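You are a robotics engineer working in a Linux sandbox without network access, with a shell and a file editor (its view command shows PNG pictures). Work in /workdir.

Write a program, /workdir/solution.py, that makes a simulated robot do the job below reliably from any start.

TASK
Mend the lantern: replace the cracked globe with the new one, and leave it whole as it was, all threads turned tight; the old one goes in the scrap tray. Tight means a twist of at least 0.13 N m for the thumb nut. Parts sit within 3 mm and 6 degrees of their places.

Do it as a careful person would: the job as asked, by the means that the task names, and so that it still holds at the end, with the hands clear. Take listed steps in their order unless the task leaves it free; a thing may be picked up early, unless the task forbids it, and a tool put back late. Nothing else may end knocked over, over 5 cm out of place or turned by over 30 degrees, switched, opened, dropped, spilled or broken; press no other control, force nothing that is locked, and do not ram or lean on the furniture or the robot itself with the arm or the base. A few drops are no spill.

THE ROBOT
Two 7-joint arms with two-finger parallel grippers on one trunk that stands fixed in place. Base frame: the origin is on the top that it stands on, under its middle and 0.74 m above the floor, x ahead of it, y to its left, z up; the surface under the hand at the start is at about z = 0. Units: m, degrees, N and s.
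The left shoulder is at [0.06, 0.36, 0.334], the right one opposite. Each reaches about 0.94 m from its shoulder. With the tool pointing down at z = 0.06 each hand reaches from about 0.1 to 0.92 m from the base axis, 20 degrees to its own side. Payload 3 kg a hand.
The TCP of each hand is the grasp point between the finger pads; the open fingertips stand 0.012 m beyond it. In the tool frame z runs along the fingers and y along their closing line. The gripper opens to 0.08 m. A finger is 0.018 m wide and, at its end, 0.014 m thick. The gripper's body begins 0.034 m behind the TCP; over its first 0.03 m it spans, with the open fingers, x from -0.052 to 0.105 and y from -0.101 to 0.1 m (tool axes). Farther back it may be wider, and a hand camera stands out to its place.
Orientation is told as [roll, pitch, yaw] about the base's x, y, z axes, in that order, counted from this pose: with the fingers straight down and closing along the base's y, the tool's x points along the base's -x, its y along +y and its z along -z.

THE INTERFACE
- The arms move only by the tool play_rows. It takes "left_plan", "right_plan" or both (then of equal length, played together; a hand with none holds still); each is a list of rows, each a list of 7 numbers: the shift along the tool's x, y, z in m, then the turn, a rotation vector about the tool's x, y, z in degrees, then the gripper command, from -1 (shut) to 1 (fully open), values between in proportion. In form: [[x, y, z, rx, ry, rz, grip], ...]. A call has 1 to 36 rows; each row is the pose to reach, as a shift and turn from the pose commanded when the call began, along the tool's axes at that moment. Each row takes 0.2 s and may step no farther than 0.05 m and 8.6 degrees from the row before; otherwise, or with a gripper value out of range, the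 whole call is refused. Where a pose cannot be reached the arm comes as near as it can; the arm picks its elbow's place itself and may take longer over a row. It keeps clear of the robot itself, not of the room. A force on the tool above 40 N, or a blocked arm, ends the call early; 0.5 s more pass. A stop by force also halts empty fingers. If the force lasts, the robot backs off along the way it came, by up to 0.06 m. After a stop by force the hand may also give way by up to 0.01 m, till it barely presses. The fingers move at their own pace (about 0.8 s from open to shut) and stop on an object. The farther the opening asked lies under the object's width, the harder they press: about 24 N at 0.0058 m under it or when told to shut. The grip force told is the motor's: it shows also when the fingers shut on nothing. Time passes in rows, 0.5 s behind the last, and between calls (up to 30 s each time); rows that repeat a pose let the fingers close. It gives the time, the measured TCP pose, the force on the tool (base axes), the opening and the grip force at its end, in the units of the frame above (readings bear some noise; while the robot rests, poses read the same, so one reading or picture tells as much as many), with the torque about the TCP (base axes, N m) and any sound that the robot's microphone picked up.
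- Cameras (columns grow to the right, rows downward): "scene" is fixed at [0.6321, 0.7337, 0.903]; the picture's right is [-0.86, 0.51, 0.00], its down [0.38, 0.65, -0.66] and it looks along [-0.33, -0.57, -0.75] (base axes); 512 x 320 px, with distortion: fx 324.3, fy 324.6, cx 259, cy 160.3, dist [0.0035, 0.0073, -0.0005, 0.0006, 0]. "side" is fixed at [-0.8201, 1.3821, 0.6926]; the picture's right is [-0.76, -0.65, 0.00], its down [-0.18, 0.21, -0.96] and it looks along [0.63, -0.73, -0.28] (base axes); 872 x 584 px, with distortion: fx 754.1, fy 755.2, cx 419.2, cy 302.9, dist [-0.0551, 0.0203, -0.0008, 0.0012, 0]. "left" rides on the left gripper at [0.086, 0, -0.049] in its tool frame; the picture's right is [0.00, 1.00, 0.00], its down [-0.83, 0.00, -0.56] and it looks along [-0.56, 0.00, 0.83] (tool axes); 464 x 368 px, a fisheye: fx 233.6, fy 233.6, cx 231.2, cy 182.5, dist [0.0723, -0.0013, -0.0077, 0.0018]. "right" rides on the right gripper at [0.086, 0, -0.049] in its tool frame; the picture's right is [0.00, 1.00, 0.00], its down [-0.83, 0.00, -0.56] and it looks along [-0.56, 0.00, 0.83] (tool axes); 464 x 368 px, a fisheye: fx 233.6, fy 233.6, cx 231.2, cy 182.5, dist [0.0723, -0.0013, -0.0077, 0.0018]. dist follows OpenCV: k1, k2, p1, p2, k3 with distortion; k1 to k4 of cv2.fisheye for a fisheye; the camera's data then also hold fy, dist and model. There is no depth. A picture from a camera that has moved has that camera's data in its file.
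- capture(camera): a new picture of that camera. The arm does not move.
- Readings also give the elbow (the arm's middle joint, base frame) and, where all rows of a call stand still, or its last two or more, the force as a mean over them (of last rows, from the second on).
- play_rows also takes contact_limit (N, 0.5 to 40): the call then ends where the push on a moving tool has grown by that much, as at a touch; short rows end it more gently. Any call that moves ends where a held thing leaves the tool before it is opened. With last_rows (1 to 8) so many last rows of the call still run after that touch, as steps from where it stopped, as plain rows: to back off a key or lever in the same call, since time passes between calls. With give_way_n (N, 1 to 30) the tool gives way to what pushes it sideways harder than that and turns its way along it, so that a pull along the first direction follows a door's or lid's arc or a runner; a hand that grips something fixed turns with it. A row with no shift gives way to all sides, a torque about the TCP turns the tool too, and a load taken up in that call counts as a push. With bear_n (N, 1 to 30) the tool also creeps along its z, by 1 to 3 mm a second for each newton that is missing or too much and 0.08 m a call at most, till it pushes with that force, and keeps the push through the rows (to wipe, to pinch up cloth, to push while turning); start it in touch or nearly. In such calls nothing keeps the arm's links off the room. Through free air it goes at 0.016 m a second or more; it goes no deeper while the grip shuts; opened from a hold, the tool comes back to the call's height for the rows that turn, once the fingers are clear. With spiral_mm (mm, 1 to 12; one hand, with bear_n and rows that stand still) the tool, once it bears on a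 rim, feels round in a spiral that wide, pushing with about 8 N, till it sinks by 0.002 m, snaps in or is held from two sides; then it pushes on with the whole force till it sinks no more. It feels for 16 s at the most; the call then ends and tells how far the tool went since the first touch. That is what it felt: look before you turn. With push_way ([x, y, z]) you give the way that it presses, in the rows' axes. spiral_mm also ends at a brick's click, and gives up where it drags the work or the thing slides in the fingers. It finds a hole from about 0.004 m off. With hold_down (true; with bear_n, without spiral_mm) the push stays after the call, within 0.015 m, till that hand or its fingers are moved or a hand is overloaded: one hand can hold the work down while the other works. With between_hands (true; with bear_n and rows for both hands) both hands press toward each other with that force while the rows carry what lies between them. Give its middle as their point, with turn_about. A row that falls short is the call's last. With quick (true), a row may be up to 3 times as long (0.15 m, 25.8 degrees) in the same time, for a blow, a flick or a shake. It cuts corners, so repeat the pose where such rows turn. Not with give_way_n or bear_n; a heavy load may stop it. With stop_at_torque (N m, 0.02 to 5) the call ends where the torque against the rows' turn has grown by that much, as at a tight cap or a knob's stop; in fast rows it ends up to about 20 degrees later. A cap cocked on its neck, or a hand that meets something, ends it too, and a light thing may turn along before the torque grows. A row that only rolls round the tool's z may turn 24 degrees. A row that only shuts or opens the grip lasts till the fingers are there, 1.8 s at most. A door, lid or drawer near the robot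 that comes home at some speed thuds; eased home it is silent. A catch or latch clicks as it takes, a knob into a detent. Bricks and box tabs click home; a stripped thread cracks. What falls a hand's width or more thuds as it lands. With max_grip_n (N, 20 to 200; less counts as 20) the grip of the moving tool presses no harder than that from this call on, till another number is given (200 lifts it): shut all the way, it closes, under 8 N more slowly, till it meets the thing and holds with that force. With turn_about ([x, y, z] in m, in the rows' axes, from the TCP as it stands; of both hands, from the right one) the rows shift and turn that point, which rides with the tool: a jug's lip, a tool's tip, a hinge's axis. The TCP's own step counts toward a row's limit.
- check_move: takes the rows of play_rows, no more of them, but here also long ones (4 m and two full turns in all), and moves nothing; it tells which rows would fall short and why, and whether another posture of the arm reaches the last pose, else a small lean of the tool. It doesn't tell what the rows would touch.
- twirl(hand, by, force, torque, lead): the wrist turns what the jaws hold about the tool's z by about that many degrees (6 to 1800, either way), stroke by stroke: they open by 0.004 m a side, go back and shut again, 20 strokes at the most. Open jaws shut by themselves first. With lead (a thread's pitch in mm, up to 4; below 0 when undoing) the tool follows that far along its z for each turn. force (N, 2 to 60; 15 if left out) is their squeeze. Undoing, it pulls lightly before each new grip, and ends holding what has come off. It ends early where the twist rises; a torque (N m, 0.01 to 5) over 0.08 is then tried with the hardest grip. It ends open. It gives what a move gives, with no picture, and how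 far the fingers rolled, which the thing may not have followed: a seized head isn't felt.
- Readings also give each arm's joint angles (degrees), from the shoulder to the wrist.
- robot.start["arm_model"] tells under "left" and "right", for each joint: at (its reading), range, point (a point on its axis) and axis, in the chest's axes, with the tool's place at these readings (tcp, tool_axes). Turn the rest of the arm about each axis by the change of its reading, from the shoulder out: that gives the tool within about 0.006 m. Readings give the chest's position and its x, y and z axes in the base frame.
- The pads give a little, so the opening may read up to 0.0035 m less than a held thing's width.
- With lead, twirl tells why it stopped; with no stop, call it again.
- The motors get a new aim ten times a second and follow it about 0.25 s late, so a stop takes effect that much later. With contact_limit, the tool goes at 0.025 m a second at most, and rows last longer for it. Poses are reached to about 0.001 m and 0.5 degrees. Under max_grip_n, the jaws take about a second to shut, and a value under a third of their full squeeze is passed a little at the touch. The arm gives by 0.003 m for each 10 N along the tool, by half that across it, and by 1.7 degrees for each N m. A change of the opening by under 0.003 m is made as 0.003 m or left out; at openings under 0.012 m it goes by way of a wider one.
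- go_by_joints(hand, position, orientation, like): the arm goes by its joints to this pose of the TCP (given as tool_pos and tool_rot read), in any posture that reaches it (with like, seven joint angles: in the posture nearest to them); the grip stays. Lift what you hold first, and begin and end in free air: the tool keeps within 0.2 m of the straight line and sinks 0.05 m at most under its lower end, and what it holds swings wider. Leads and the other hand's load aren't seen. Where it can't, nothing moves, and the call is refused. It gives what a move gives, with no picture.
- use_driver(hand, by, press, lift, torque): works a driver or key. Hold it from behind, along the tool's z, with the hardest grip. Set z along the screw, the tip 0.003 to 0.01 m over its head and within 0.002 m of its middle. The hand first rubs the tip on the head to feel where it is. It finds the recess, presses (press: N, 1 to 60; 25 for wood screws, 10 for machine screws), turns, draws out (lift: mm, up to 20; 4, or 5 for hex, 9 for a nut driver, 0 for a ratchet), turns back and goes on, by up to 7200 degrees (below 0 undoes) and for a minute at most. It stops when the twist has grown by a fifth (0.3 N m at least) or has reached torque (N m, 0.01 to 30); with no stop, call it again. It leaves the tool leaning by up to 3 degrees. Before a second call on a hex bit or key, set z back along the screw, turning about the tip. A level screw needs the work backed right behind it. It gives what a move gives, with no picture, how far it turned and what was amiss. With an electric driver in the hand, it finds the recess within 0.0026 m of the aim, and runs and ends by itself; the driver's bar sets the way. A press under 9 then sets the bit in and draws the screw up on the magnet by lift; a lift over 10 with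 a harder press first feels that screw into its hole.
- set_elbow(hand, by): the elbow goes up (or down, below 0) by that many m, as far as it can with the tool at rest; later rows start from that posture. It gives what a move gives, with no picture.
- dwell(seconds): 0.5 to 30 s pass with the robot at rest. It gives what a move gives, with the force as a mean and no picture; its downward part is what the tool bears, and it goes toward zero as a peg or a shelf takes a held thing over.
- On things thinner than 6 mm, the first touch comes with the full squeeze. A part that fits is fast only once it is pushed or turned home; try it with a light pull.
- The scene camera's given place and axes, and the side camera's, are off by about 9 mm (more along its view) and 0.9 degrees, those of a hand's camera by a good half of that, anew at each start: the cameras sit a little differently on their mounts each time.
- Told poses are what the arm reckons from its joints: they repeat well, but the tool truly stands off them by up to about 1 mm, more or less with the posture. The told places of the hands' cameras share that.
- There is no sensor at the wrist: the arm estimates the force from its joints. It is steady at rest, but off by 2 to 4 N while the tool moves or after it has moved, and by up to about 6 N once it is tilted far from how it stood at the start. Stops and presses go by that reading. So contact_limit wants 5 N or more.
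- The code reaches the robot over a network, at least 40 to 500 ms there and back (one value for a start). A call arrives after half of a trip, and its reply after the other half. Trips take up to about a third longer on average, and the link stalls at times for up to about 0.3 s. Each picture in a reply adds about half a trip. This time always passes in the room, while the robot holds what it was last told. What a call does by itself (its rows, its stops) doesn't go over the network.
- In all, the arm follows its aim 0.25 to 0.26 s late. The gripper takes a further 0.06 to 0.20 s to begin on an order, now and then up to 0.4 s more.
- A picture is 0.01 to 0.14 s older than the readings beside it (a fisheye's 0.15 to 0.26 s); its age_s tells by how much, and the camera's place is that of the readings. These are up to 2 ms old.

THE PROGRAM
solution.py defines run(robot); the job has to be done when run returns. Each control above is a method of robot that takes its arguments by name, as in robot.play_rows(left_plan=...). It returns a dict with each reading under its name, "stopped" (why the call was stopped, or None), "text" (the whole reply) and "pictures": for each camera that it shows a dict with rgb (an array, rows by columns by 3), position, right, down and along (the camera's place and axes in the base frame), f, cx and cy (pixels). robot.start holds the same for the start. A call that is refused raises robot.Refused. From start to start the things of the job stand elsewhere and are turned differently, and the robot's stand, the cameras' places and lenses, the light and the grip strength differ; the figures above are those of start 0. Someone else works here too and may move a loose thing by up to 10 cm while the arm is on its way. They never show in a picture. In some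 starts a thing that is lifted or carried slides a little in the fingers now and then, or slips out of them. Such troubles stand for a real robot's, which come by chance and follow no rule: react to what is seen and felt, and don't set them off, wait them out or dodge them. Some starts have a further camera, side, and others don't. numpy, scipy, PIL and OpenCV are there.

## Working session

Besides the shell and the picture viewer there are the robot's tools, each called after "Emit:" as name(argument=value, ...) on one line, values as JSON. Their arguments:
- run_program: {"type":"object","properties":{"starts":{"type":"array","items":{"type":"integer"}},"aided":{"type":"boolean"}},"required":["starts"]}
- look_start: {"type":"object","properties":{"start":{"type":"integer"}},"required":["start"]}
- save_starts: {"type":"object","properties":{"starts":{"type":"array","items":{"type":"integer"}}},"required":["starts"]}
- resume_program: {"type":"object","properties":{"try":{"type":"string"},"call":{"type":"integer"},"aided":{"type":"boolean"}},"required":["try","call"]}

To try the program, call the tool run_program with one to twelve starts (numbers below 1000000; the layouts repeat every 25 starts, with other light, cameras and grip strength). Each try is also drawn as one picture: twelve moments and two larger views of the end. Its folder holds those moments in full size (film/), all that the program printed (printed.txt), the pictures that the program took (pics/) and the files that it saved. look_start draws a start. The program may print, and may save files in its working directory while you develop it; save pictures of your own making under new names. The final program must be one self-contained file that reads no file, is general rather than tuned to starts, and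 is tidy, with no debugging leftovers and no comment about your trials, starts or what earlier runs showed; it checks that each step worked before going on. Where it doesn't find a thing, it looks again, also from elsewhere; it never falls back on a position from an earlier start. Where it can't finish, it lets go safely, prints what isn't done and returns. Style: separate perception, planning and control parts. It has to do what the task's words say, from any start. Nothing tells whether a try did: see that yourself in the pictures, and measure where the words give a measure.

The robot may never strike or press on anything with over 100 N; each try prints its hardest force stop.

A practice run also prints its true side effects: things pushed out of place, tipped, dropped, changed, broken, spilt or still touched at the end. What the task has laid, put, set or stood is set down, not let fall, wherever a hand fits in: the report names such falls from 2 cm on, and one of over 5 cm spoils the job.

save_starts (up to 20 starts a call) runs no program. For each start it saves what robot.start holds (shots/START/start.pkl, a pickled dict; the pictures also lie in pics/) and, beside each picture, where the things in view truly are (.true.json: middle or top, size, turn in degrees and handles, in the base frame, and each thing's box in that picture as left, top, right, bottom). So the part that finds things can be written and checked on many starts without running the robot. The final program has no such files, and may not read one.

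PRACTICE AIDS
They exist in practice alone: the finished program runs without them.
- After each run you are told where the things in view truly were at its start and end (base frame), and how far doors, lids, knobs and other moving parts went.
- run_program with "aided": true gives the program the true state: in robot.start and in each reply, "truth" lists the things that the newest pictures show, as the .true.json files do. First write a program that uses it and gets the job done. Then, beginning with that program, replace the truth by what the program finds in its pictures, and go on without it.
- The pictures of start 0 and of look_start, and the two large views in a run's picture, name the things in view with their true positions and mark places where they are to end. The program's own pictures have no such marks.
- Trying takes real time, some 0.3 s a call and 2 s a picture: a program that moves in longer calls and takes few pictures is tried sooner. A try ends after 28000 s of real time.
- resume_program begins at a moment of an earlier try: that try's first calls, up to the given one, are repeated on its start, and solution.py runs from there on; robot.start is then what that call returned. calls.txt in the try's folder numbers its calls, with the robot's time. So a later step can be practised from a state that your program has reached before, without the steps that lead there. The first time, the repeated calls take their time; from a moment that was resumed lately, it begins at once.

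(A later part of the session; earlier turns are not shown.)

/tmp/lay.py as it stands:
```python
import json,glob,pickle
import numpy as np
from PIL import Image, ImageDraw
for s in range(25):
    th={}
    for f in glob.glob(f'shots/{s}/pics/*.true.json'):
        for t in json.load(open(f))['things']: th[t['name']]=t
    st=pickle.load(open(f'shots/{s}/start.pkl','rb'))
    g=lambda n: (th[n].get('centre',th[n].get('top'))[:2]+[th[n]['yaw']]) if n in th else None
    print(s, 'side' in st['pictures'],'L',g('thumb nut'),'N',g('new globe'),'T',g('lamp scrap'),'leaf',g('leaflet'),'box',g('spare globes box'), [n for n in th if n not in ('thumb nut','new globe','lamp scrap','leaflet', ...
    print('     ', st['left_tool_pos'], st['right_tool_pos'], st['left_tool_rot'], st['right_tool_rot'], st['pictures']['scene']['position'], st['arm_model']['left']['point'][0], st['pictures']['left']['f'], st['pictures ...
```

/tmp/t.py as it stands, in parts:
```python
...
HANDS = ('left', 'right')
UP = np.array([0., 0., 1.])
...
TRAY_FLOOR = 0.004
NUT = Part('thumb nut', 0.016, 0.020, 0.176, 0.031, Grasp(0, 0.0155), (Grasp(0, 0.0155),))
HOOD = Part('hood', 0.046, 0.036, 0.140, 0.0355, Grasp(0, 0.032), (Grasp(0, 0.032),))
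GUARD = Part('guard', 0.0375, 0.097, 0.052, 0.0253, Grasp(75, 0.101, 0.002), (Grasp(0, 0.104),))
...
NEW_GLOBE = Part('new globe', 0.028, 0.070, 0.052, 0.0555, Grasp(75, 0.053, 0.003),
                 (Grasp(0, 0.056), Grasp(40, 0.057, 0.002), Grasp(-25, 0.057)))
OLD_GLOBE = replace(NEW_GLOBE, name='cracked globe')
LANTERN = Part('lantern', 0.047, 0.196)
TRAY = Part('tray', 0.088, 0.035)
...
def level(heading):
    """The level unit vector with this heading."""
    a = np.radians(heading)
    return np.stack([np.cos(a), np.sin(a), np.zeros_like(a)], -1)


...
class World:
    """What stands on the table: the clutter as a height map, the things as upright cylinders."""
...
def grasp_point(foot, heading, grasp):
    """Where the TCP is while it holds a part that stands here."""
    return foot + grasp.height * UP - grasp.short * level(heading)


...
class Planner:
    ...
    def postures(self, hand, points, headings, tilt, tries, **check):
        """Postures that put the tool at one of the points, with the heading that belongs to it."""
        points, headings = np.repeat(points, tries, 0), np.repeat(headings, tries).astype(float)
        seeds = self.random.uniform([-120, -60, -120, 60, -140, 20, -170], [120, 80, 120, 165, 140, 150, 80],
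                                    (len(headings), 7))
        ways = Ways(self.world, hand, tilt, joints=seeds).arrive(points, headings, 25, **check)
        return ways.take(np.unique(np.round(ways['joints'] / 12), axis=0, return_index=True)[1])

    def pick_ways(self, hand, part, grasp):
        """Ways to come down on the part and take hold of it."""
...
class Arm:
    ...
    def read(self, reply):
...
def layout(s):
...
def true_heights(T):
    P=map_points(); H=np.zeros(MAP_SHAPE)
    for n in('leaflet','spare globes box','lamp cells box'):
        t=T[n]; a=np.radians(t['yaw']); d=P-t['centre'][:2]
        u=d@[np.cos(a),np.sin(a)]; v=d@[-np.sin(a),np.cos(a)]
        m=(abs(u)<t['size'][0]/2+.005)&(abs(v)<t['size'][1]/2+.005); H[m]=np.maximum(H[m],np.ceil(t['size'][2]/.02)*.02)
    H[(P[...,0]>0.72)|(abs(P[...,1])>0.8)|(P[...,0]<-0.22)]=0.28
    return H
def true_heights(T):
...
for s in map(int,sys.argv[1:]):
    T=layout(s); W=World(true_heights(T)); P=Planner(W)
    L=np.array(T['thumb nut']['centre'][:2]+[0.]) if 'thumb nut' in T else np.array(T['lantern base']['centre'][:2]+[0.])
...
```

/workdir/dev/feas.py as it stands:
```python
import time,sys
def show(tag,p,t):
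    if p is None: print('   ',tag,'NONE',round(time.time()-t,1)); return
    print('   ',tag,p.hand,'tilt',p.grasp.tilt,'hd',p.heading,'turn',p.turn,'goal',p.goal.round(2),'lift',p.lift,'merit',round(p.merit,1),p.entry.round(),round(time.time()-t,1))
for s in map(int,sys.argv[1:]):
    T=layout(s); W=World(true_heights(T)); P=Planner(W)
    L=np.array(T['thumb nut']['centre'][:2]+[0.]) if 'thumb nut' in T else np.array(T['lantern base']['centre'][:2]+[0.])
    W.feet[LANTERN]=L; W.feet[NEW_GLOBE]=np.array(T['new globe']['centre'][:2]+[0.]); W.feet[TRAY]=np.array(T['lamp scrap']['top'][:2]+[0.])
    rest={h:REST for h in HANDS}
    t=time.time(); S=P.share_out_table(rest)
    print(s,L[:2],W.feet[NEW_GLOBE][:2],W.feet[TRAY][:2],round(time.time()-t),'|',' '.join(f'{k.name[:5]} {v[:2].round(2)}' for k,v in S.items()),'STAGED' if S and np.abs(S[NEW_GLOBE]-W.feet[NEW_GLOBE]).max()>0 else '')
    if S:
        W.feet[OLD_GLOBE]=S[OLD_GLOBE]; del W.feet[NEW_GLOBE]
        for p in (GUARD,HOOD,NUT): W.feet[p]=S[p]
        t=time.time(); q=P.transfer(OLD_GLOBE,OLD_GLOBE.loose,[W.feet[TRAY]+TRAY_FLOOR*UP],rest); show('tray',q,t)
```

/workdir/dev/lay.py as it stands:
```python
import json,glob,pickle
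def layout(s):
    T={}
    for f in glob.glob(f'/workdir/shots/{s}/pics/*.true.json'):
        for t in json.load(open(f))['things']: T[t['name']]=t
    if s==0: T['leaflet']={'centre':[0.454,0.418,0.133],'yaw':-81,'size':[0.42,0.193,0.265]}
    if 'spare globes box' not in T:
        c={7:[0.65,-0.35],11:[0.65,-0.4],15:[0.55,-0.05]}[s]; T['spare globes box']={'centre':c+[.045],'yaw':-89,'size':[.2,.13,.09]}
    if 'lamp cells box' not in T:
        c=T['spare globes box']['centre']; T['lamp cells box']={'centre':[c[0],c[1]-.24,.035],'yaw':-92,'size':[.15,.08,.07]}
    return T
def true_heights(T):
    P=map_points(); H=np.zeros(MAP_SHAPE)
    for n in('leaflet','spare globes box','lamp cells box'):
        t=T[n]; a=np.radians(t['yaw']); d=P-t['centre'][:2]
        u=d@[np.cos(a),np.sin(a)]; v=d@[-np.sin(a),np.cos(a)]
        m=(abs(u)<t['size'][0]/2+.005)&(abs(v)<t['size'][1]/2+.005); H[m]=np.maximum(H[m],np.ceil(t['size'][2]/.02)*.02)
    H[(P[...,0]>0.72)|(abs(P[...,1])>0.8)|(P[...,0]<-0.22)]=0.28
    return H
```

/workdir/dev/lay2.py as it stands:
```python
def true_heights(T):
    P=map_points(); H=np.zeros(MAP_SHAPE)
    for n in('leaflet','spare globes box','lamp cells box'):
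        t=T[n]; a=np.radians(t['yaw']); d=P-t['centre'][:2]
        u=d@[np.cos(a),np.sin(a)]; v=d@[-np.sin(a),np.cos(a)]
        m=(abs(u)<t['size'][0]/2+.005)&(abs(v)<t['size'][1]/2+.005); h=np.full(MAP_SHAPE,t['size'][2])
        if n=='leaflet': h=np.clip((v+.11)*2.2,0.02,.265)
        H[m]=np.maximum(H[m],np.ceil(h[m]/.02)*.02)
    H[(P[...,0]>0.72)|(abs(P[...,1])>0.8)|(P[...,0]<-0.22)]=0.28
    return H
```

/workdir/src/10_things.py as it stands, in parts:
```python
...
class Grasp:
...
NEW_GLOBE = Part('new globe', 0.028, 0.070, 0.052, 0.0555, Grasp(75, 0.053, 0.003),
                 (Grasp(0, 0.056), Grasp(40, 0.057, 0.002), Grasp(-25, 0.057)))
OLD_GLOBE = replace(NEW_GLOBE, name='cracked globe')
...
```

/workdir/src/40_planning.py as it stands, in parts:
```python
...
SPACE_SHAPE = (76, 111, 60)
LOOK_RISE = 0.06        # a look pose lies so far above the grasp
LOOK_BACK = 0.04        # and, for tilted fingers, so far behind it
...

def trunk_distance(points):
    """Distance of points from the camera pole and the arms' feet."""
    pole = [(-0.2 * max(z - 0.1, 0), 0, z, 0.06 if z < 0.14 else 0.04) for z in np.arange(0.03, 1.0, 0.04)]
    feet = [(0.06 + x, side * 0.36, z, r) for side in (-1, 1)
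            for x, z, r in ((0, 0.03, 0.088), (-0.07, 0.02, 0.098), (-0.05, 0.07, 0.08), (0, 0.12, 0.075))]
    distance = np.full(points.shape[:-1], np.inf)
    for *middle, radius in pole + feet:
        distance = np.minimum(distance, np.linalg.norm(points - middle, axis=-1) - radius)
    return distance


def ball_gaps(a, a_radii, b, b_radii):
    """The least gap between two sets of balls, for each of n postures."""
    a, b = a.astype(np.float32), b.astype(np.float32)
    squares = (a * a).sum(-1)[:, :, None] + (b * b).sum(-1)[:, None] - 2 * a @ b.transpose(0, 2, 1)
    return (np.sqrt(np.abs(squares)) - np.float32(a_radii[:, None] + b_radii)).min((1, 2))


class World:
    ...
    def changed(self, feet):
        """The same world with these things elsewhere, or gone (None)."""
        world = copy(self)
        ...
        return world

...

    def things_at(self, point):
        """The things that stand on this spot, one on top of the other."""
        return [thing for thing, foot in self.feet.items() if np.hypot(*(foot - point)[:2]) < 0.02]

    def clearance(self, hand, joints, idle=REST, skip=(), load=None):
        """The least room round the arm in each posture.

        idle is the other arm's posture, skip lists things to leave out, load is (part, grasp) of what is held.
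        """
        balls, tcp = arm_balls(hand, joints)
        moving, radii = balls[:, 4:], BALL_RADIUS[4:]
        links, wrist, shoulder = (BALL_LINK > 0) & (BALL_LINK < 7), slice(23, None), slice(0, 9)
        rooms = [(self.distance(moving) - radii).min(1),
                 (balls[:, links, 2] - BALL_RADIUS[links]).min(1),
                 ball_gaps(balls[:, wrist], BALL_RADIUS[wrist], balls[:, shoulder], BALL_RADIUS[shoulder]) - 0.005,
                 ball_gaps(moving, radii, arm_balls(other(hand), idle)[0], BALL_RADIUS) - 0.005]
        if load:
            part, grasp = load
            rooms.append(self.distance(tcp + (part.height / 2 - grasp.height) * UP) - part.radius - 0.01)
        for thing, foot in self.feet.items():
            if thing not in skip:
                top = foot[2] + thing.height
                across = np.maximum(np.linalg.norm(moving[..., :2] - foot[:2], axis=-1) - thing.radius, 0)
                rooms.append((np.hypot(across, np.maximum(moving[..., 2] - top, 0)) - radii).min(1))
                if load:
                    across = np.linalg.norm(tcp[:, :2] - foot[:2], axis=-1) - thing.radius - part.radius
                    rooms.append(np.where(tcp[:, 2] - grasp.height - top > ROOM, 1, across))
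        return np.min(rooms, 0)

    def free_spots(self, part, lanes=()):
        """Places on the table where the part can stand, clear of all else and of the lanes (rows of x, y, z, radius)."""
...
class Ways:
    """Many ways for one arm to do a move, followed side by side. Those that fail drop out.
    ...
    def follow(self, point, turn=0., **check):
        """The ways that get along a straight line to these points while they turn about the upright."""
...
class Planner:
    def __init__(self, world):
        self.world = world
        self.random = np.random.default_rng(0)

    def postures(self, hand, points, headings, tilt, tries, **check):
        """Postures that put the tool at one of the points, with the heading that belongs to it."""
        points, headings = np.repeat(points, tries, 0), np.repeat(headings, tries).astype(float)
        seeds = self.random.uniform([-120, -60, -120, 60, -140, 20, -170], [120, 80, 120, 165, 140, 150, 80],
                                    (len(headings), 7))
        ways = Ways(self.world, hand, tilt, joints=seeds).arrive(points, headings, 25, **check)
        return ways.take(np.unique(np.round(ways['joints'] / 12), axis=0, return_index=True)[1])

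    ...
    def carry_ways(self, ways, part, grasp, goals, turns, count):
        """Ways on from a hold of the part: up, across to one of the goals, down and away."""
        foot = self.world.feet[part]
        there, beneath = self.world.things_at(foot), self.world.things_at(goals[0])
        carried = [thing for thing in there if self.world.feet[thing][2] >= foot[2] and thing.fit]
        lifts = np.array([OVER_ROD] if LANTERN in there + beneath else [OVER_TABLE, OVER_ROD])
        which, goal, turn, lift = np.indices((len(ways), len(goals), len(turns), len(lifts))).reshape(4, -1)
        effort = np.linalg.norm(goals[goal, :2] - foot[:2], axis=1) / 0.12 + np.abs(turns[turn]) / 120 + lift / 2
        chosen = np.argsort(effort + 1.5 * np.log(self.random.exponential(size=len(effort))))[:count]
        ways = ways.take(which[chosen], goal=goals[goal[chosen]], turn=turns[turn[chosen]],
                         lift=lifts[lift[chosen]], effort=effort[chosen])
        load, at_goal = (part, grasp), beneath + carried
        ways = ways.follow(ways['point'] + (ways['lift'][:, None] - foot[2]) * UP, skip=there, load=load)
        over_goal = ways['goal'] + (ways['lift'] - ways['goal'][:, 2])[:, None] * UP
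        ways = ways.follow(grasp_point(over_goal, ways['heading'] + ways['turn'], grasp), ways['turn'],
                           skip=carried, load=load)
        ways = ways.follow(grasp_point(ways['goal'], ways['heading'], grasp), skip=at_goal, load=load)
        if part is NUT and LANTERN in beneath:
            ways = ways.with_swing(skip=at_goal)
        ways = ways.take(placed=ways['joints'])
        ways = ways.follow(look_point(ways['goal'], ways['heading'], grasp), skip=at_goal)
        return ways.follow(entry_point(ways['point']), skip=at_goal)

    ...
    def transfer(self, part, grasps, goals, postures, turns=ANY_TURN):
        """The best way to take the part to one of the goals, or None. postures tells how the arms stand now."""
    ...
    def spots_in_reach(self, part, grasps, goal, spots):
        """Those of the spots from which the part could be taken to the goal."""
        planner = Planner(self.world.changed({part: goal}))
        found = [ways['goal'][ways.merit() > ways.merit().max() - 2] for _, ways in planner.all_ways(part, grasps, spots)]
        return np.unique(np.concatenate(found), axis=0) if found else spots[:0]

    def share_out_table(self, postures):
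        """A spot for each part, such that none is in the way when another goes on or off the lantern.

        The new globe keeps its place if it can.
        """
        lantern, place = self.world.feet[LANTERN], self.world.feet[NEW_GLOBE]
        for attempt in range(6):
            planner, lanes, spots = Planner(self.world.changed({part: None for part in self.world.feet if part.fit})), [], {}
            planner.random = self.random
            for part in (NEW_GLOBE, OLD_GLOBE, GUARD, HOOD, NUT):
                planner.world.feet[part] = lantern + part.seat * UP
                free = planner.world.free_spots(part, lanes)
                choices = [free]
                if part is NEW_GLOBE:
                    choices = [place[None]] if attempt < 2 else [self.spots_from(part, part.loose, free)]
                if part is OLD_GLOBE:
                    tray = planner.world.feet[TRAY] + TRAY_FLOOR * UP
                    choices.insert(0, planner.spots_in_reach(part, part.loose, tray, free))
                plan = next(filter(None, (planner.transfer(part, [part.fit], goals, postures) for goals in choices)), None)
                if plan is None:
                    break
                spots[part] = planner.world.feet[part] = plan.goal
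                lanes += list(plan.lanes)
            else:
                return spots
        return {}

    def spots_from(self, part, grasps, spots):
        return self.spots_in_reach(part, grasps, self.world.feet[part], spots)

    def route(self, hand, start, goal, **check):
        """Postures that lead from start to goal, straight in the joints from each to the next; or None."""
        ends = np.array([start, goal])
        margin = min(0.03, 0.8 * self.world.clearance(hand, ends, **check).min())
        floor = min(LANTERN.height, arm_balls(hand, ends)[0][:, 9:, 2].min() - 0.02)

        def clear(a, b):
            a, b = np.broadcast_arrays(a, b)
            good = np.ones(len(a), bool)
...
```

View /workdir/pics/m.png

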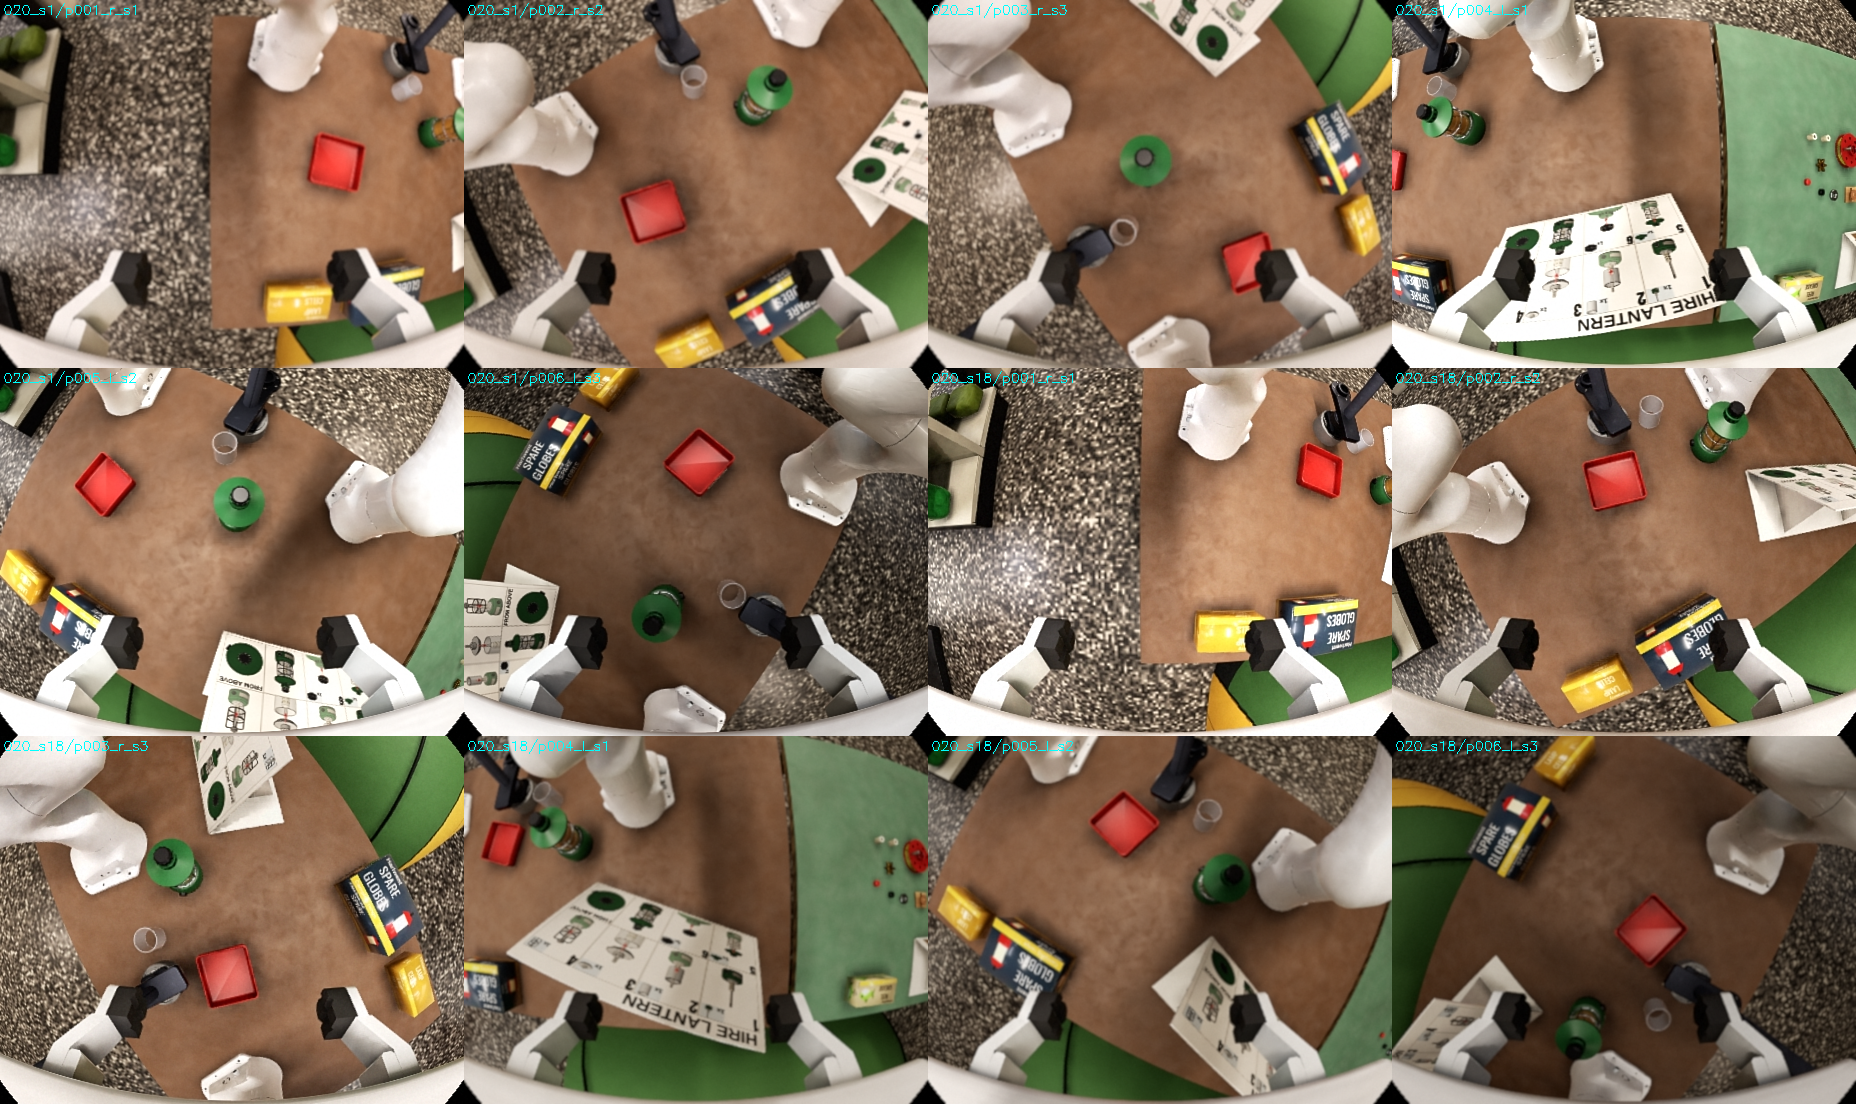

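```bash
cd /workdir; cat > dev/ov.py <<'E'
import pickle,cv2,numpy as np,glob
def load(f):
    f=glob.glob(f+'*.pkl')[0] if not f.endswith('.pkl') else f
    d=pickle.load(open(f,'rb'))
    if 'rgb' not in d['pic']: d['pic']['rgb']=cv2.imread(f[:-4]+'.png')[:,:,::-1].copy()
    d['file']=f
    return d
def proj0(pic,P):
    d=np.asarray(P,float)-pic['position']
    x,y,z=d@pic['right'],d@pic['down'],d@pic['along']; k=pic['dist']
    if pic['model']=='fisheye':
        r=np.hypot(x,y)+1e-12; t=np.arctan2(r,z); t2=t*t
        s=t*(1+t2*(k[0]+t2*(k[1]+t2*(k[2]+t2*k[3]))))/r; u,v=x*s,y*s
    else:
        a,b=x/z,y/z; r2=a*a+b*b; s=1+r2*(k[0]+r2*(k[1]+r2*k[4]))
        u=a*s+2*k[2]*a*b+k[3]*(r2+2*a*a); v=b*s+k[2]*(r2+2*b*b)+2*k[3]*a*b
    return np.stack([pic['f']*u+pic['cx'],pic['fy']*v+pic['cy']],-1)
def circ(x,y,z,r,n=40):
    a=np.linspace(0,2*np.pi,n); return np.stack([x+r*np.cos(a),y+r*np.sin(a),z+0*a],1)
def seg(a,b,n=10): return np.linspace(a,b,n)
def box(x0,x1,y0,y1,z0,z1):
    o=[]
    for z in(z0,z1): o+=[seg((x0,y0,z),(x1,y0,z)),seg((x1,y0,z),(x1,y1,z)),seg((x1,y1,z),(x0,y1,z)),seg((x0,y1,z),(x0,y0,z))]
    return o+[seg((x,y,z0),(x,y,z1)) for x in(x0,x1) for y in(y0,y1)]
def draw(pic,lines,centre,half=90,k=3,gain=1,proj=proj0):
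    c=proj(pic,centre); x0,y0=int(c[0]-half),int(c[1]-half)
    im=np.clip(pic['rgb'][:,:,::-1].astype(float)/255,0,1)**(1/gain)*255
    M=np.array([[k,0,-k*x0],[0,k,-k*y0]],float); im=cv2.warpAffine(im.astype(np.uint8),M,(int(2*half*k),)*2,flags=cv2.INTER_CUBIC)
    for i,l in enumerate(lines):
        u=(proj(pic,l)-[x0,y0])*k; cv2.polylines(im,[np.round(u*16).astype(np.int32)],False,(0,255,255),1,cv2.LINE_AA,4)
    return im
def sheet(ims,cols,f='/workdir/pics/m.png'):
    H=max(i.shape[0] for i in ims);W=max(i.shape[1] for i in ims)
    out=np.zeros((H*-(-len(ims)//cols),W*cols,3),np.uint8)
    for i,im in enumerate(ims): out[i//cols*H:i//cols*H+im.shape[0],i%cols*W:i%cols*W+im.shape[1]]=im
    cv2.imwrite(f,out)
E
cat > /tmp/o.py <<'E'
exec(open('/workdir/dev/ov.py').read())
L=[circ(0,0,0,.05),circ(0,0,.03,.05)]+box(-.06,.05,-.035,.035,.09,.105)+[seg((-.04,0,.1),(-.14,0,.8),30)]
ims=[]
for f in ['004_start0/a0','007_start0/o0','008_start0/i0','010_start0/r6','020_start1/p002','020_start1/p003','020_start1/p006','020_start18/p001']:
    d=load('/workdir/runs/'+f); far='020' in f
    ims.append(draw(d['pic'],L,(0,0,.07),half=46 if far else 92,k=5 if far else 2.5,gain=1.8))
sheet(ims,4)
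E
python3 /tmp/o.py
```

```text
(no output)
```

View /workdir/pics/m.png

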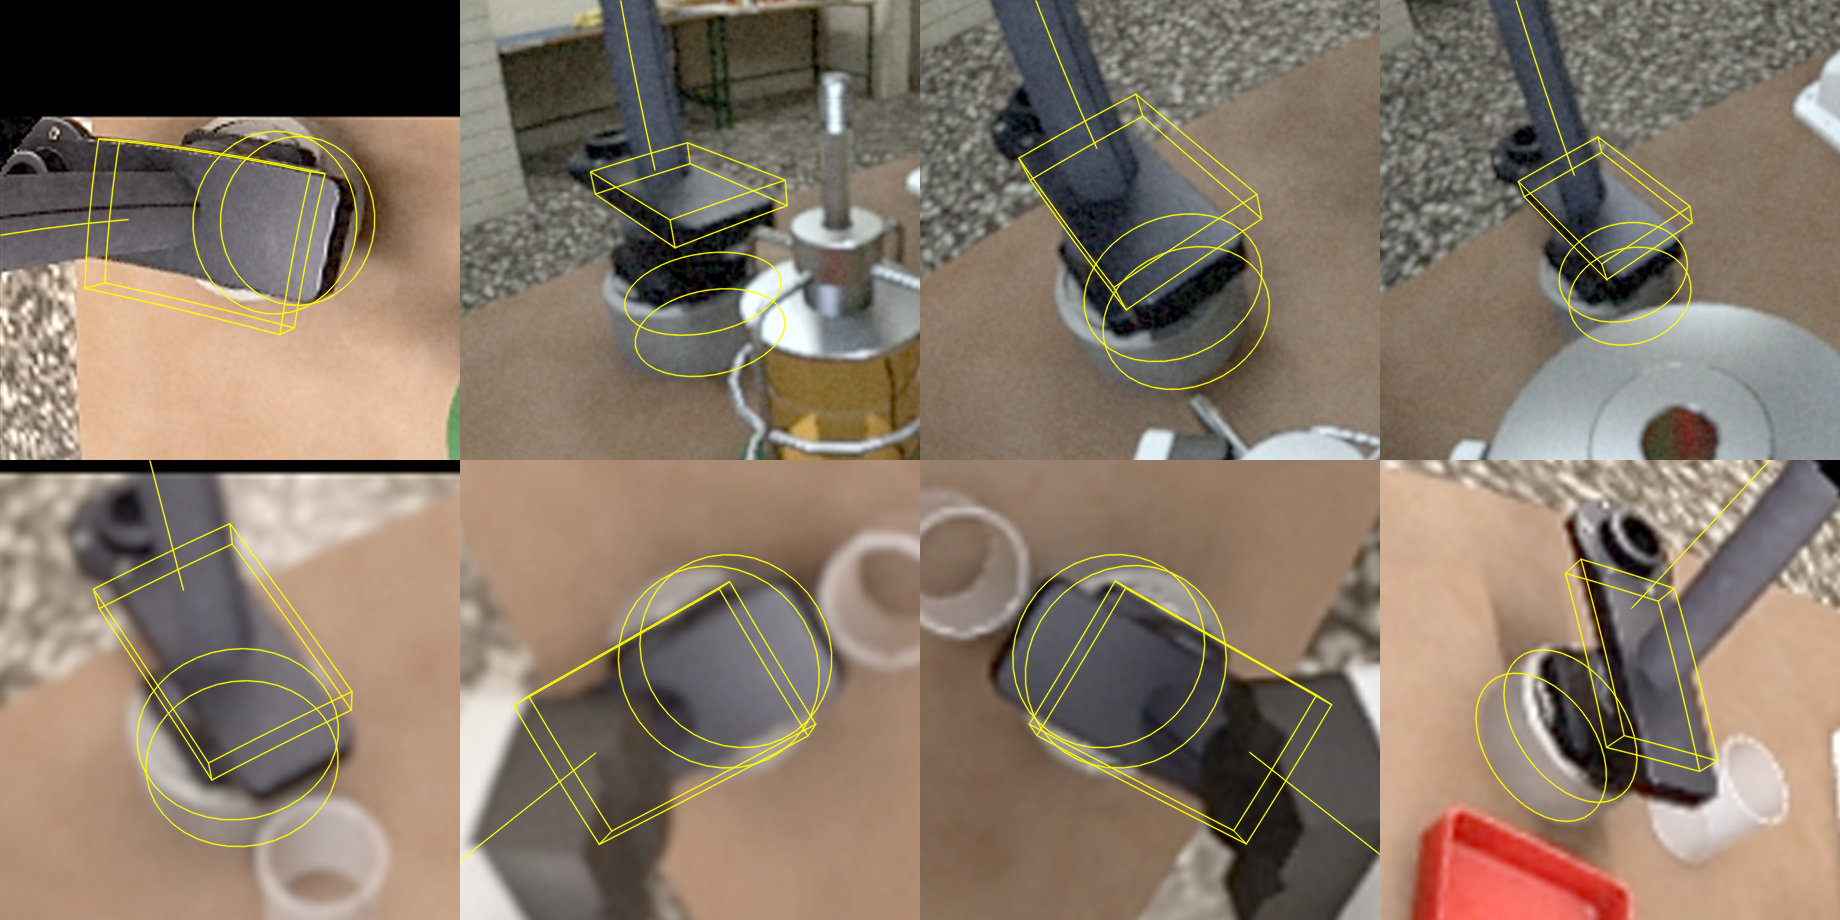

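```bash
cd /workdir; cat > /tmp/o.py <<'E'
exec(open('/workdir/dev/ov.py').read())
def slab(x0,x1,hy,r,z,cy=0):
    a=np.radians(np.arange(0,361,10)+.01); x=np.where(np.cos(a)>0,x1,x0)+r*np.cos(a); y=cy+np.sign(np.sin(a))*hy+r*np.sin(a)
    p=np.stack([x,y,z+0*a],1); return np.vstack([np.linspace(p[i],p[i+1],4) for i in range(len(p)-1)])
L=[slab(-.005,-.005,0,.053,0),slab(-.095,.06,.026,.008,.1),seg((-.02,0,.1),(-.14,0,.8),30)]
for cy in(.36,-.36):
    L+=[slab(-.07,.06,.075,.02,.0,cy),slab(-.025,.06,0,.076,.06,cy),slab(-.01,.06,0,.068,.10,cy),slab(.04,.06,0,.06,.15,cy),slab(.06,.06,0,.057,.2,cy)]
ims=[]
for f,c,h in [('007_start0/o0',.36,70),('008_start0/i0',.36,80),('010_start0/r6',.36,70),('004_start0/a0',-.36,90),('020_start1/p001',-.36,60),('020_start1/p003',.36,70),('020_start1/p006',-.36,70),('020_start18/p003',.36,70)]:
    d=load('/workdir/runs/'+f)
    ims.append(draw(d['pic'],L,(0.04,c,.09),half=h,k=230/h,gain=1.))
sheet(ims,4)
E
python3 /tmp/o.py
```

```text
(no output)
```

View /workdir/pics/m.png

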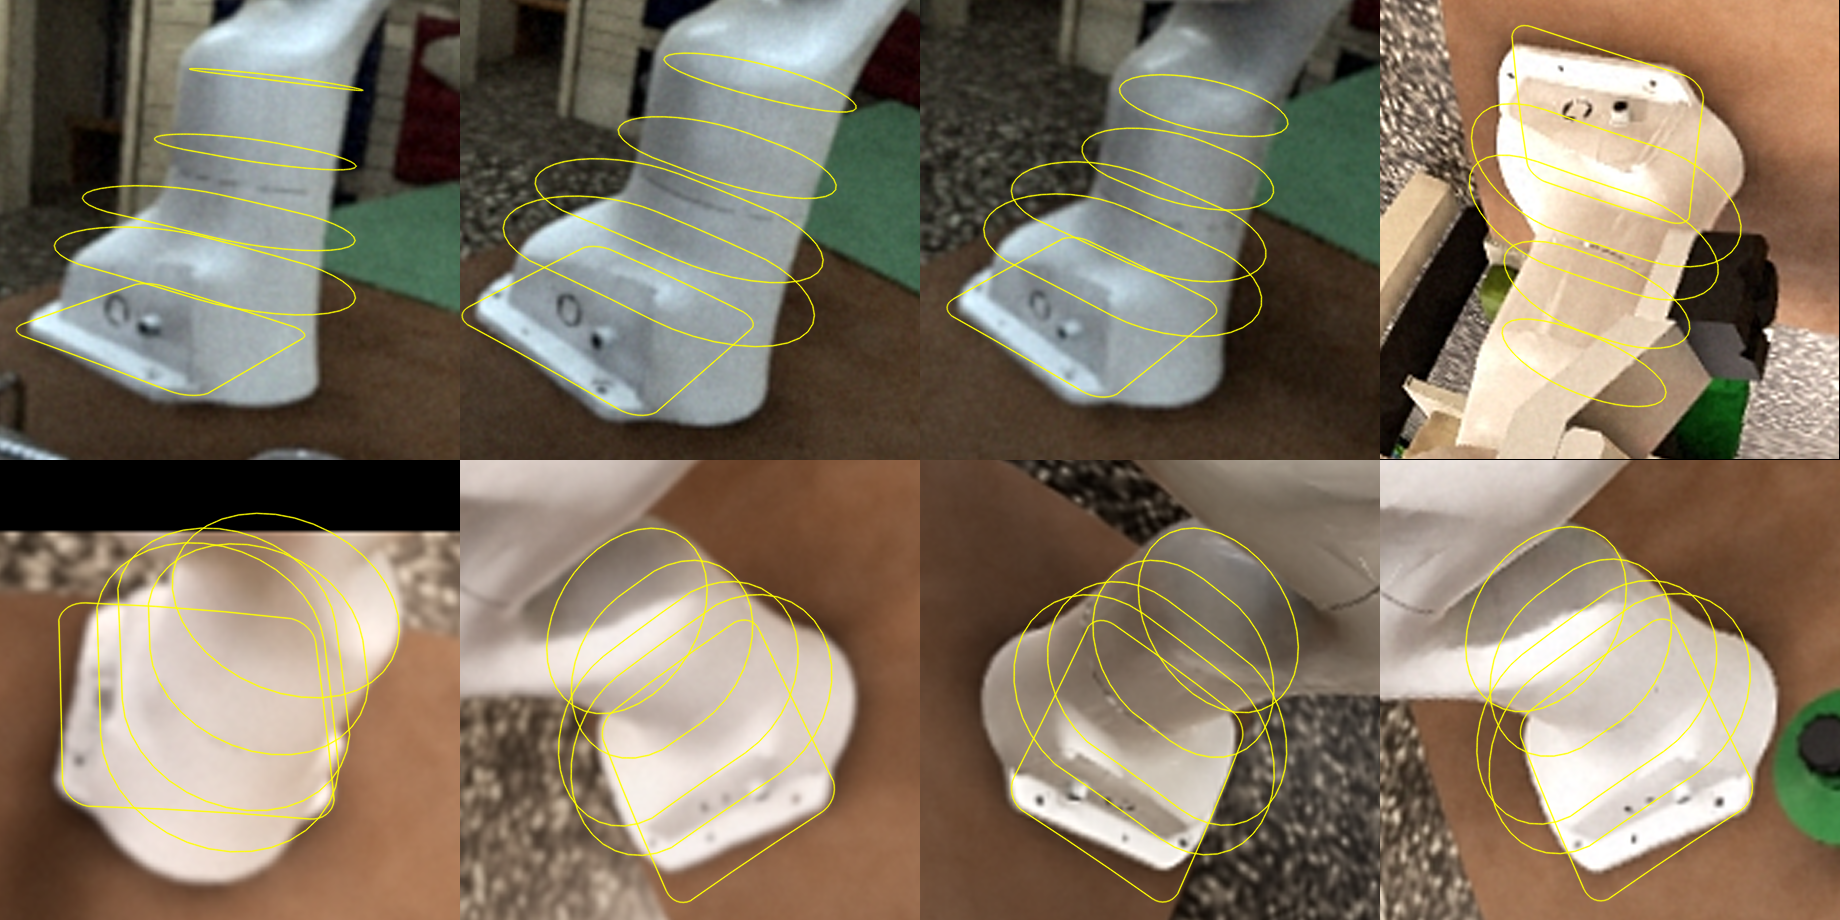

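```bash
cd /workdir; python3 - <<'E'
p='/workdir/src/40_planning.py'; s=open(p).read()
a=s.index('def trunk_distance'); b=s.index('def ball_gaps')
s=s[:a]+'''def trunk_distance(points):
    """Distance of points from the camera pole and the arms' feet."""
    x, y, z = np.moveaxis(points, -1, 0)
    distance = np.hypot(x + 0.02 + 0.17 * np.maximum(z - 0.1, 0), y) - 0.026
    for back, front, middle, half_width, rounding, top in TRUNK:
        across = np.hypot(x - np.clip(x, back, front), np.maximum(np.abs(np.abs(y) - middle) - half_width, 0)) - rounding
        distance = np.minimum(distance, np.hypot(np.maximum(across, 0), np.maximum(z - top, 0)))
    return distance


'''+s[b:]
s=s.replace("LOOK_RISE = 0.06 ","""# The trunk as rounded blocks: back, front, middle (of |y|), half width, rounding, top.
TRUNK = ((-0.005, -0.005, 0, 0, 0.053, 0.08), (-0.095, 0.06, 0, 0.026, 0.008, 0.102),
         (-0.07, 0.06, 0.36, 0.075, 0.02, 0.025), (-0.025, 0.06, 0.36, 0, 0.08, 0.04),
         (-0.02, 0.06, 0.36, 0, 0.068, 0.10), (0.05, 0.06, 0.36, 0, 0.06, 0.2))
LOOK_RISE = 0.06 """)
s=s.replace('''    def __init__(self, world):
        self.world = world
        self.random = np.random.default_rng(0)
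''','''    """Finds ways to move parts. slack scales the margins that they have to keep."""

    def __init__(self, world, random, slack=1.):
        self.world, self.random, self.slack = world, random, slack
''')
s=s.replace("ways = Ways(self.world, hand, tilt, joints=seeds)","ways = Ways(self.world, hand, tilt, self.slack, joints=seeds)")
s=s.replace("planner = Planner(self.world.changed({part: goal}))","planner = Planner(self.world.changed({part: goal}), self.random, self.slack)")
a=s.index('        lantern, place = self.world.feet[LANTERN]'); b=s.index('    def spots_from')
s=s[:a]+'''        lantern, place = self.world.feet[LANTERN], self.world.feet[NEW_GLOBE]
        for keep_place, slack in ((True, 1), (False, 1), (True, 0.5), (False, 0.5), (True, 0.5), (False, 0.5)):
            world = self.world.changed({part: None for part in self.world.feet if part.fit})
            planner, lanes, spots = Planner(world, self.random, slack), [], {}
            for part in (NEW_GLOBE, OLD_GLOBE, GUARD, HOOD, NUT):
                free = world.free_spots(part, lanes)
                choices = [free]
                if part is NEW_GLOBE:
                    choices = [place[None] if keep_place else planner.spots_in_reach(part, part.loose, place, free)]
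                if part is OLD_GLOBE:
                    choices.insert(0, planner.spots_in_reach(part, part.loose, world.feet[TRAY] + TRAY_FLOOR * UP, free))
                world.feet[part] = lantern + part.seat * UP
                plan = next(filter(None, (planner.transfer(part, [part.fit], goals, postures) for goals in choices)), None)
                if plan is None:
                    print('    fail', keep_place, slack, part.name, [len(c) for c in choices])
                    break
                spots[part] = world.feet[part] = plan.goal
                lanes += list(plan.lanes)
            else:
                return spots
        return {}

'''+s[s.index('    def route('):]
open(p,'w').write(s)
E
sed -i 's/P=Planner(W)/P=Planner(W,np.random.default_rng(0))/' dev/feas.py dev/s1.py
cat src/*.py dev/lay.py dev/lay2.py dev/feas.py > /tmp/t.py; export OMP_NUM_THREADS=1 OPENBLAS_NUM_THREADS=1; (python3 /tmp/t.py 1 8 > /tmp/a.txt 2>&1 &  python3 /tmp/t.py 18 22 > /tmp/b.txt 2>&1; wait); cat /tmp/a.txt /tmp/b.txt
```

```text
    fail True 1 new globe [1]
    fail False 1 new globe [0]
    fail True 0.5 new globe [1]
    fail False 0.5 new globe [0]
    fail True 0.5 new globe [1]
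    fail False 0.5 new globe [0]
1 [0.217 0.093] [ 0.098 -0.007] [ 0.314 -0.241] 5 |  
    fail True 1 hood [316]
    fail False 1 hood [304]
8 [0.022 0.21 ] [0.184 0.235] [0.175 0.032] 32 | new g [0.18 0.24] crack [ 0.24 -0.12] guard [ 0.09 -0.12] hood [0.36 0.03] thumb [0.42 0.18] 
    tray left tilt -25 hd 330.0 turn 0.0 goal [0.18 0.03 0.  ] lift 0.055 merit 4.7 [  -5.   52.   83.  111.  -32.   82. -117.] 4.0
    fail True 1 new globe [1]
18 [0.17  0.199] [0.029 0.105] [ 0.142 -0.061] 13 | new g [0.3  0.12] crack [ 0.27 -0.18] guard [0.21 0.42] hood [ 0.57 -0.54] thumb [ 0.39 -0.09] STAGED
    tray left tilt 0 hd 300.0 turn 0.0 goal [ 0.14 -0.06  0.  ] lift 0.055 merit 5.2 [  -2.   45.   81.  115.  -49.   67. -139.] 4.0
    fail True 1 new globe [1]
22 [0.239 0.215] [0.077 0.229] [ 0.168 -0.078] 12 | new g [0.36 0.12] crack [0.3  0.33] guard [0.24 0.6 ] hood [0.12 0.15] thumb [ 0.39 -0.09] STAGED
    tray left tilt 40 hd 195.0 turn -30.0 goal [ 0.17 -0.08  0.  ] lift 0.212 merit 1.1 [-31. -19.  30. 150.  15.  87.   3.] 1.3
```

```bash
cd /workdir; python3 - <<'E'
p='/workdir/src/40_planning.py'; s=open(p).read()
s=s.replace('''    def things_at(self, point):''','''    def way_out(self, part):
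        """The small first step that frees a part which stands close to something fixed."""
        foot = self.feet[part]
        if LANTERN in self.things_at(foot):
            return np.zeros(3)
        steps = np.concatenate([length * level(np.arange(0., 360., 30)) for length in (0, 0.01, 0.02, 0.03)])
        room = self.distance(foot + steps + 0.03 * UP) - part.radius
        step = steps[np.argmax(np.minimum(room, 0.025) - 0.1 * np.linalg.norm(steps, axis=1))]
        return step + 0.005 * UP * step.any()

    def things_at(self, point):''')
s=s.replace("rooms.append(self.distance(tcp + (part.height / 2 - grasp.height) * UP) - part.radius - 0.01)",
"rooms += [self.distance(tcp + (rise - grasp.height) * UP) - part.radius for rise in (0.01, part.height)]")
s=s.replace('''        ways = ways.follow(ways['point'] + (ways['lift'][:, None] - foot[2]) * UP, skip=there, load=load)
''','''        way_out = self.world.way_out(part)
        ways = ways.follow(ways['point'] + way_out, skip=there)
        ways = ways.follow(ways['point'] + (ways['lift'][:, None] - foot[2] - way_out[2]) * UP, skip=there, load=load)
''')
s=s.replace("                    print('    fail', keep_place, slack, part.name, [len(c) for c in choices])\n","")
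s=s.replace('''                    choices = [place[None] if keep_place else planner.spots_in_reach(part, part.loose, place, free)]''',
'''                    choices = [place[None] if keep_place else planner.spots_in_reach(part, part.loose, place, free)]
                    if keep_place and self.world.way_out(part).any():
                        break''')
open(p,'w').write(s)
p='/workdir/src/10_things.py'; s=open(p).read()
s=s.replace("(Grasp(0, 0.056), Grasp(40, 0.057, 0.002), Grasp(-25, 0.057))","(Grasp(0, 0.057), Grasp(20, 0.057), Grasp(40, 0.057, 0.002), Grasp(-25, 0.057))")
open(p,'w').write(s)
E
cat src/*.py dev/lay.py dev/lay2.py dev/feas.py > /tmp/t.py; export OMP_NUM_THREADS=1 OPENBLAS_NUM_THREADS=1; (python3 /tmp/t.py 1 > /tmp/a.txt 2>&1 &  python3 /tmp/t.py 18  > /tmp/b.txt 2>&1; wait); cat /tmp/a.txt /tmp/b.txt; cat dev/e3.py | head -40; grep -E "q \[" runs/004_start0/printed.txt | cut -c1-260
```

```text
1 [0.217 0.093] [ 0.098 -0.007] [ 0.314 -0.241] 2 |  
18 [0.17  0.199] [0.029 0.105] [ 0.142 -0.061] 16 | new g [0.3  0.12] crack [ 0.27 -0.18] guard [0.21 0.42] hood [ 0.57 -0.51] thumb [0.12 0.09] STAGED
    tray left tilt 0 hd 315.0 turn -15.0 goal [ 0.14 -0.06  0.  ] lift 0.055 merit 5.2 [  -3.   54.   86.  114.  -58.   74. -120.] 6.9
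def tr(b,*names):
    for n in names:
        t=b.truth.get(n)
        if t: print('   ',n,t['centre'],t['yaw'],t['tilt'],t['foot_top_z'])
def extra(rep): return [ (k,v) for k,v in rep.items() if not k.startswith(('left_','right_','chest','text','truth','pict'))]
def run(robot):
    b=Bot(robot)
    h='left'
    b.grip[h]=0.2
    for k in range(4):
        rep=b.note(robot.twirl(hand=h,by=-1080,force=20,lead=-1.25))
        print(extra(rep))
        b.cmd[h]=b.pose(h); b.show(h)
        b.snap(h,f'b{k}'); tr(b,'thumb nut','lantern base','lantern hood')
        if rep[h+'_grip_force']>5: break
 left t 2.9 pos [0.1881, -0.0366, 0.3001] rot [0.2, 0.2, -70.1] F [0.8, 0.8, -0.4] T [-0.08, 0.15, -0.07] open 0.0518 gf 0.1 q [48.9, -22.0, 22.5, 145.0, 9.7, 56.1, -5.7] stopped None
 left t 5.1 pos [0.1883, -0.0369, 0.1911] rot [0.0, 0.4, -69.9] F [0.7, 0.5, -0.6] T [-0.08, -0.12, -0.05] open 0.0518 gf 0.1 q [47.1, -9.2, 25.8, 151.8, 6.6, 37.1, -2.6] stopped None
 left t 50.0 pos [0.188, -0.0372, 0.1924] rot [-0.2, 0.2, -74.1] F [0.6, 0.3, -2.3] T [0.11, -0.05, -0.11] open 0.0486 gf 0.0 q [43.9, -9.6, 29.0, 151.8, 8.0, 37.2, -7.9] stopped None
 left t 87.1 pos [0.1881, -0.0373, 0.1933] rot [-0.3, 0.0, -73.8] F [1.2, 1.1, 0.1] T [-0.12, 0.15, 0.07] open 0.0477 gf 0.1 q [42.9, -9.9, 30.1, 151.8, 8.7, 37.2, -8.1] stopped None
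 left t 124.8 pos [0.1882, -0.0373, 0.194] rot [-0.5, 0.2, -73.8] F [1.0, 0.3, 0.0] T [-0.07, 0.13, -0.02] open 0.0477 gf 0.1 q [34.6, -11.0, 38.7, 151.5, 12.0, 37.9, -10.6] stopped None
 left t 163.4 pos [0.188, -0.0368, 0.1953] rot [-0.6, 0.4, -73.4] F [0.1, 0.6, -1.0] T [0.1, -0.04, -0.01] open 0.0477 gf 0.0 q [32.2, -11.5, 41.2, 151.4, 13.2, 38.5, -11.1] stopped None
```

```bash
cd /workdir; cat > /tmp/dbg.py <<'E'
s=1
T=layout(s); W=World(true_heights(T)); P=Planner(W,np.random.default_rng(0),0.5)
L=np.array(T['thumb nut']['centre'][:2]+[0.])
W.feet[LANTERN]=L; W.feet[NEW_GLOBE]=np.array(T['new globe']['centre'][:2]+[0.]); W.feet[TRAY]=np.array(T['lamp scrap']['top'][:2]+[0.])
print(W.way_out(NEW_GLOBE))
for tilt in (-40,-25,-10,0,10,20,30,40,60,75):
  g=Grasp(tilt,.057)
  for hand in HANDS:
    hd=np.arange(0,360,7.5)
    w0=P.postures(hand,grasp_point(W.feet[NEW_GLOBE],hd,g),hd,tilt,40,skip=[NEW_GLOBE,LANTERN])
    w1=P.postures(hand,grasp_point(W.feet[NEW_GLOBE],hd,g),hd,tilt,40,skip=[NEW_GLOBE])
    w=P.pick_ways(hand,NEW_GLOBE,g)
    print(tilt,hand,len(w0),len(w1),np.unique(w1['heading']),w1['room'].max(initial=0).round(3),len(w), w['room'].max(initial=0).round(3))
E
cat src/*.py dev/lay.py dev/lay2.py /tmp/dbg.py > /tmp/t.py; python3 /tmp/t.py
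```

```text
[0.03  0.    0.005]
-40 left 87 0 [] 0.0 0 0.0
-40 right 79 0 [] 0.0 0 0.0
-25 left 80 9 [7.5] 0.012 0 0.0
-25 right 101 0 [] 0.0 0 0.0
-10 left 0 0 [] 0.0 0 0.0
-10 right 0 0 [] 0.0 0 0.0
0 left 0 0 [] 0.0 0 0.0
0 right 0 0 [] 0.0 0 0.0
10 left 0 0 [] 0.0 0 0.0
10 right 0 0 [] 0.0 0 0.0
20 left 77 24 [180.  187.5 195. ] 0.011 11 0.008
20 right 69 36 [180.  187.5 195. ] 0.011 16 0.008
30 left 94 0 [] 0.0 0 0.0
30 right 82 0 [] 0.0 0 0.0
40 left 70 0 [] 0.0 0 0.0
40 right 73 0 [] 0.0 0 0.0
60 left 68 0 [] 0.0 0 0.0
60 right 74 0 [] 0.0 0 0.0
75 left 70 0 [] 0.0 0 0.0
75 right 72 0 [] 0.0 0 0.0
```

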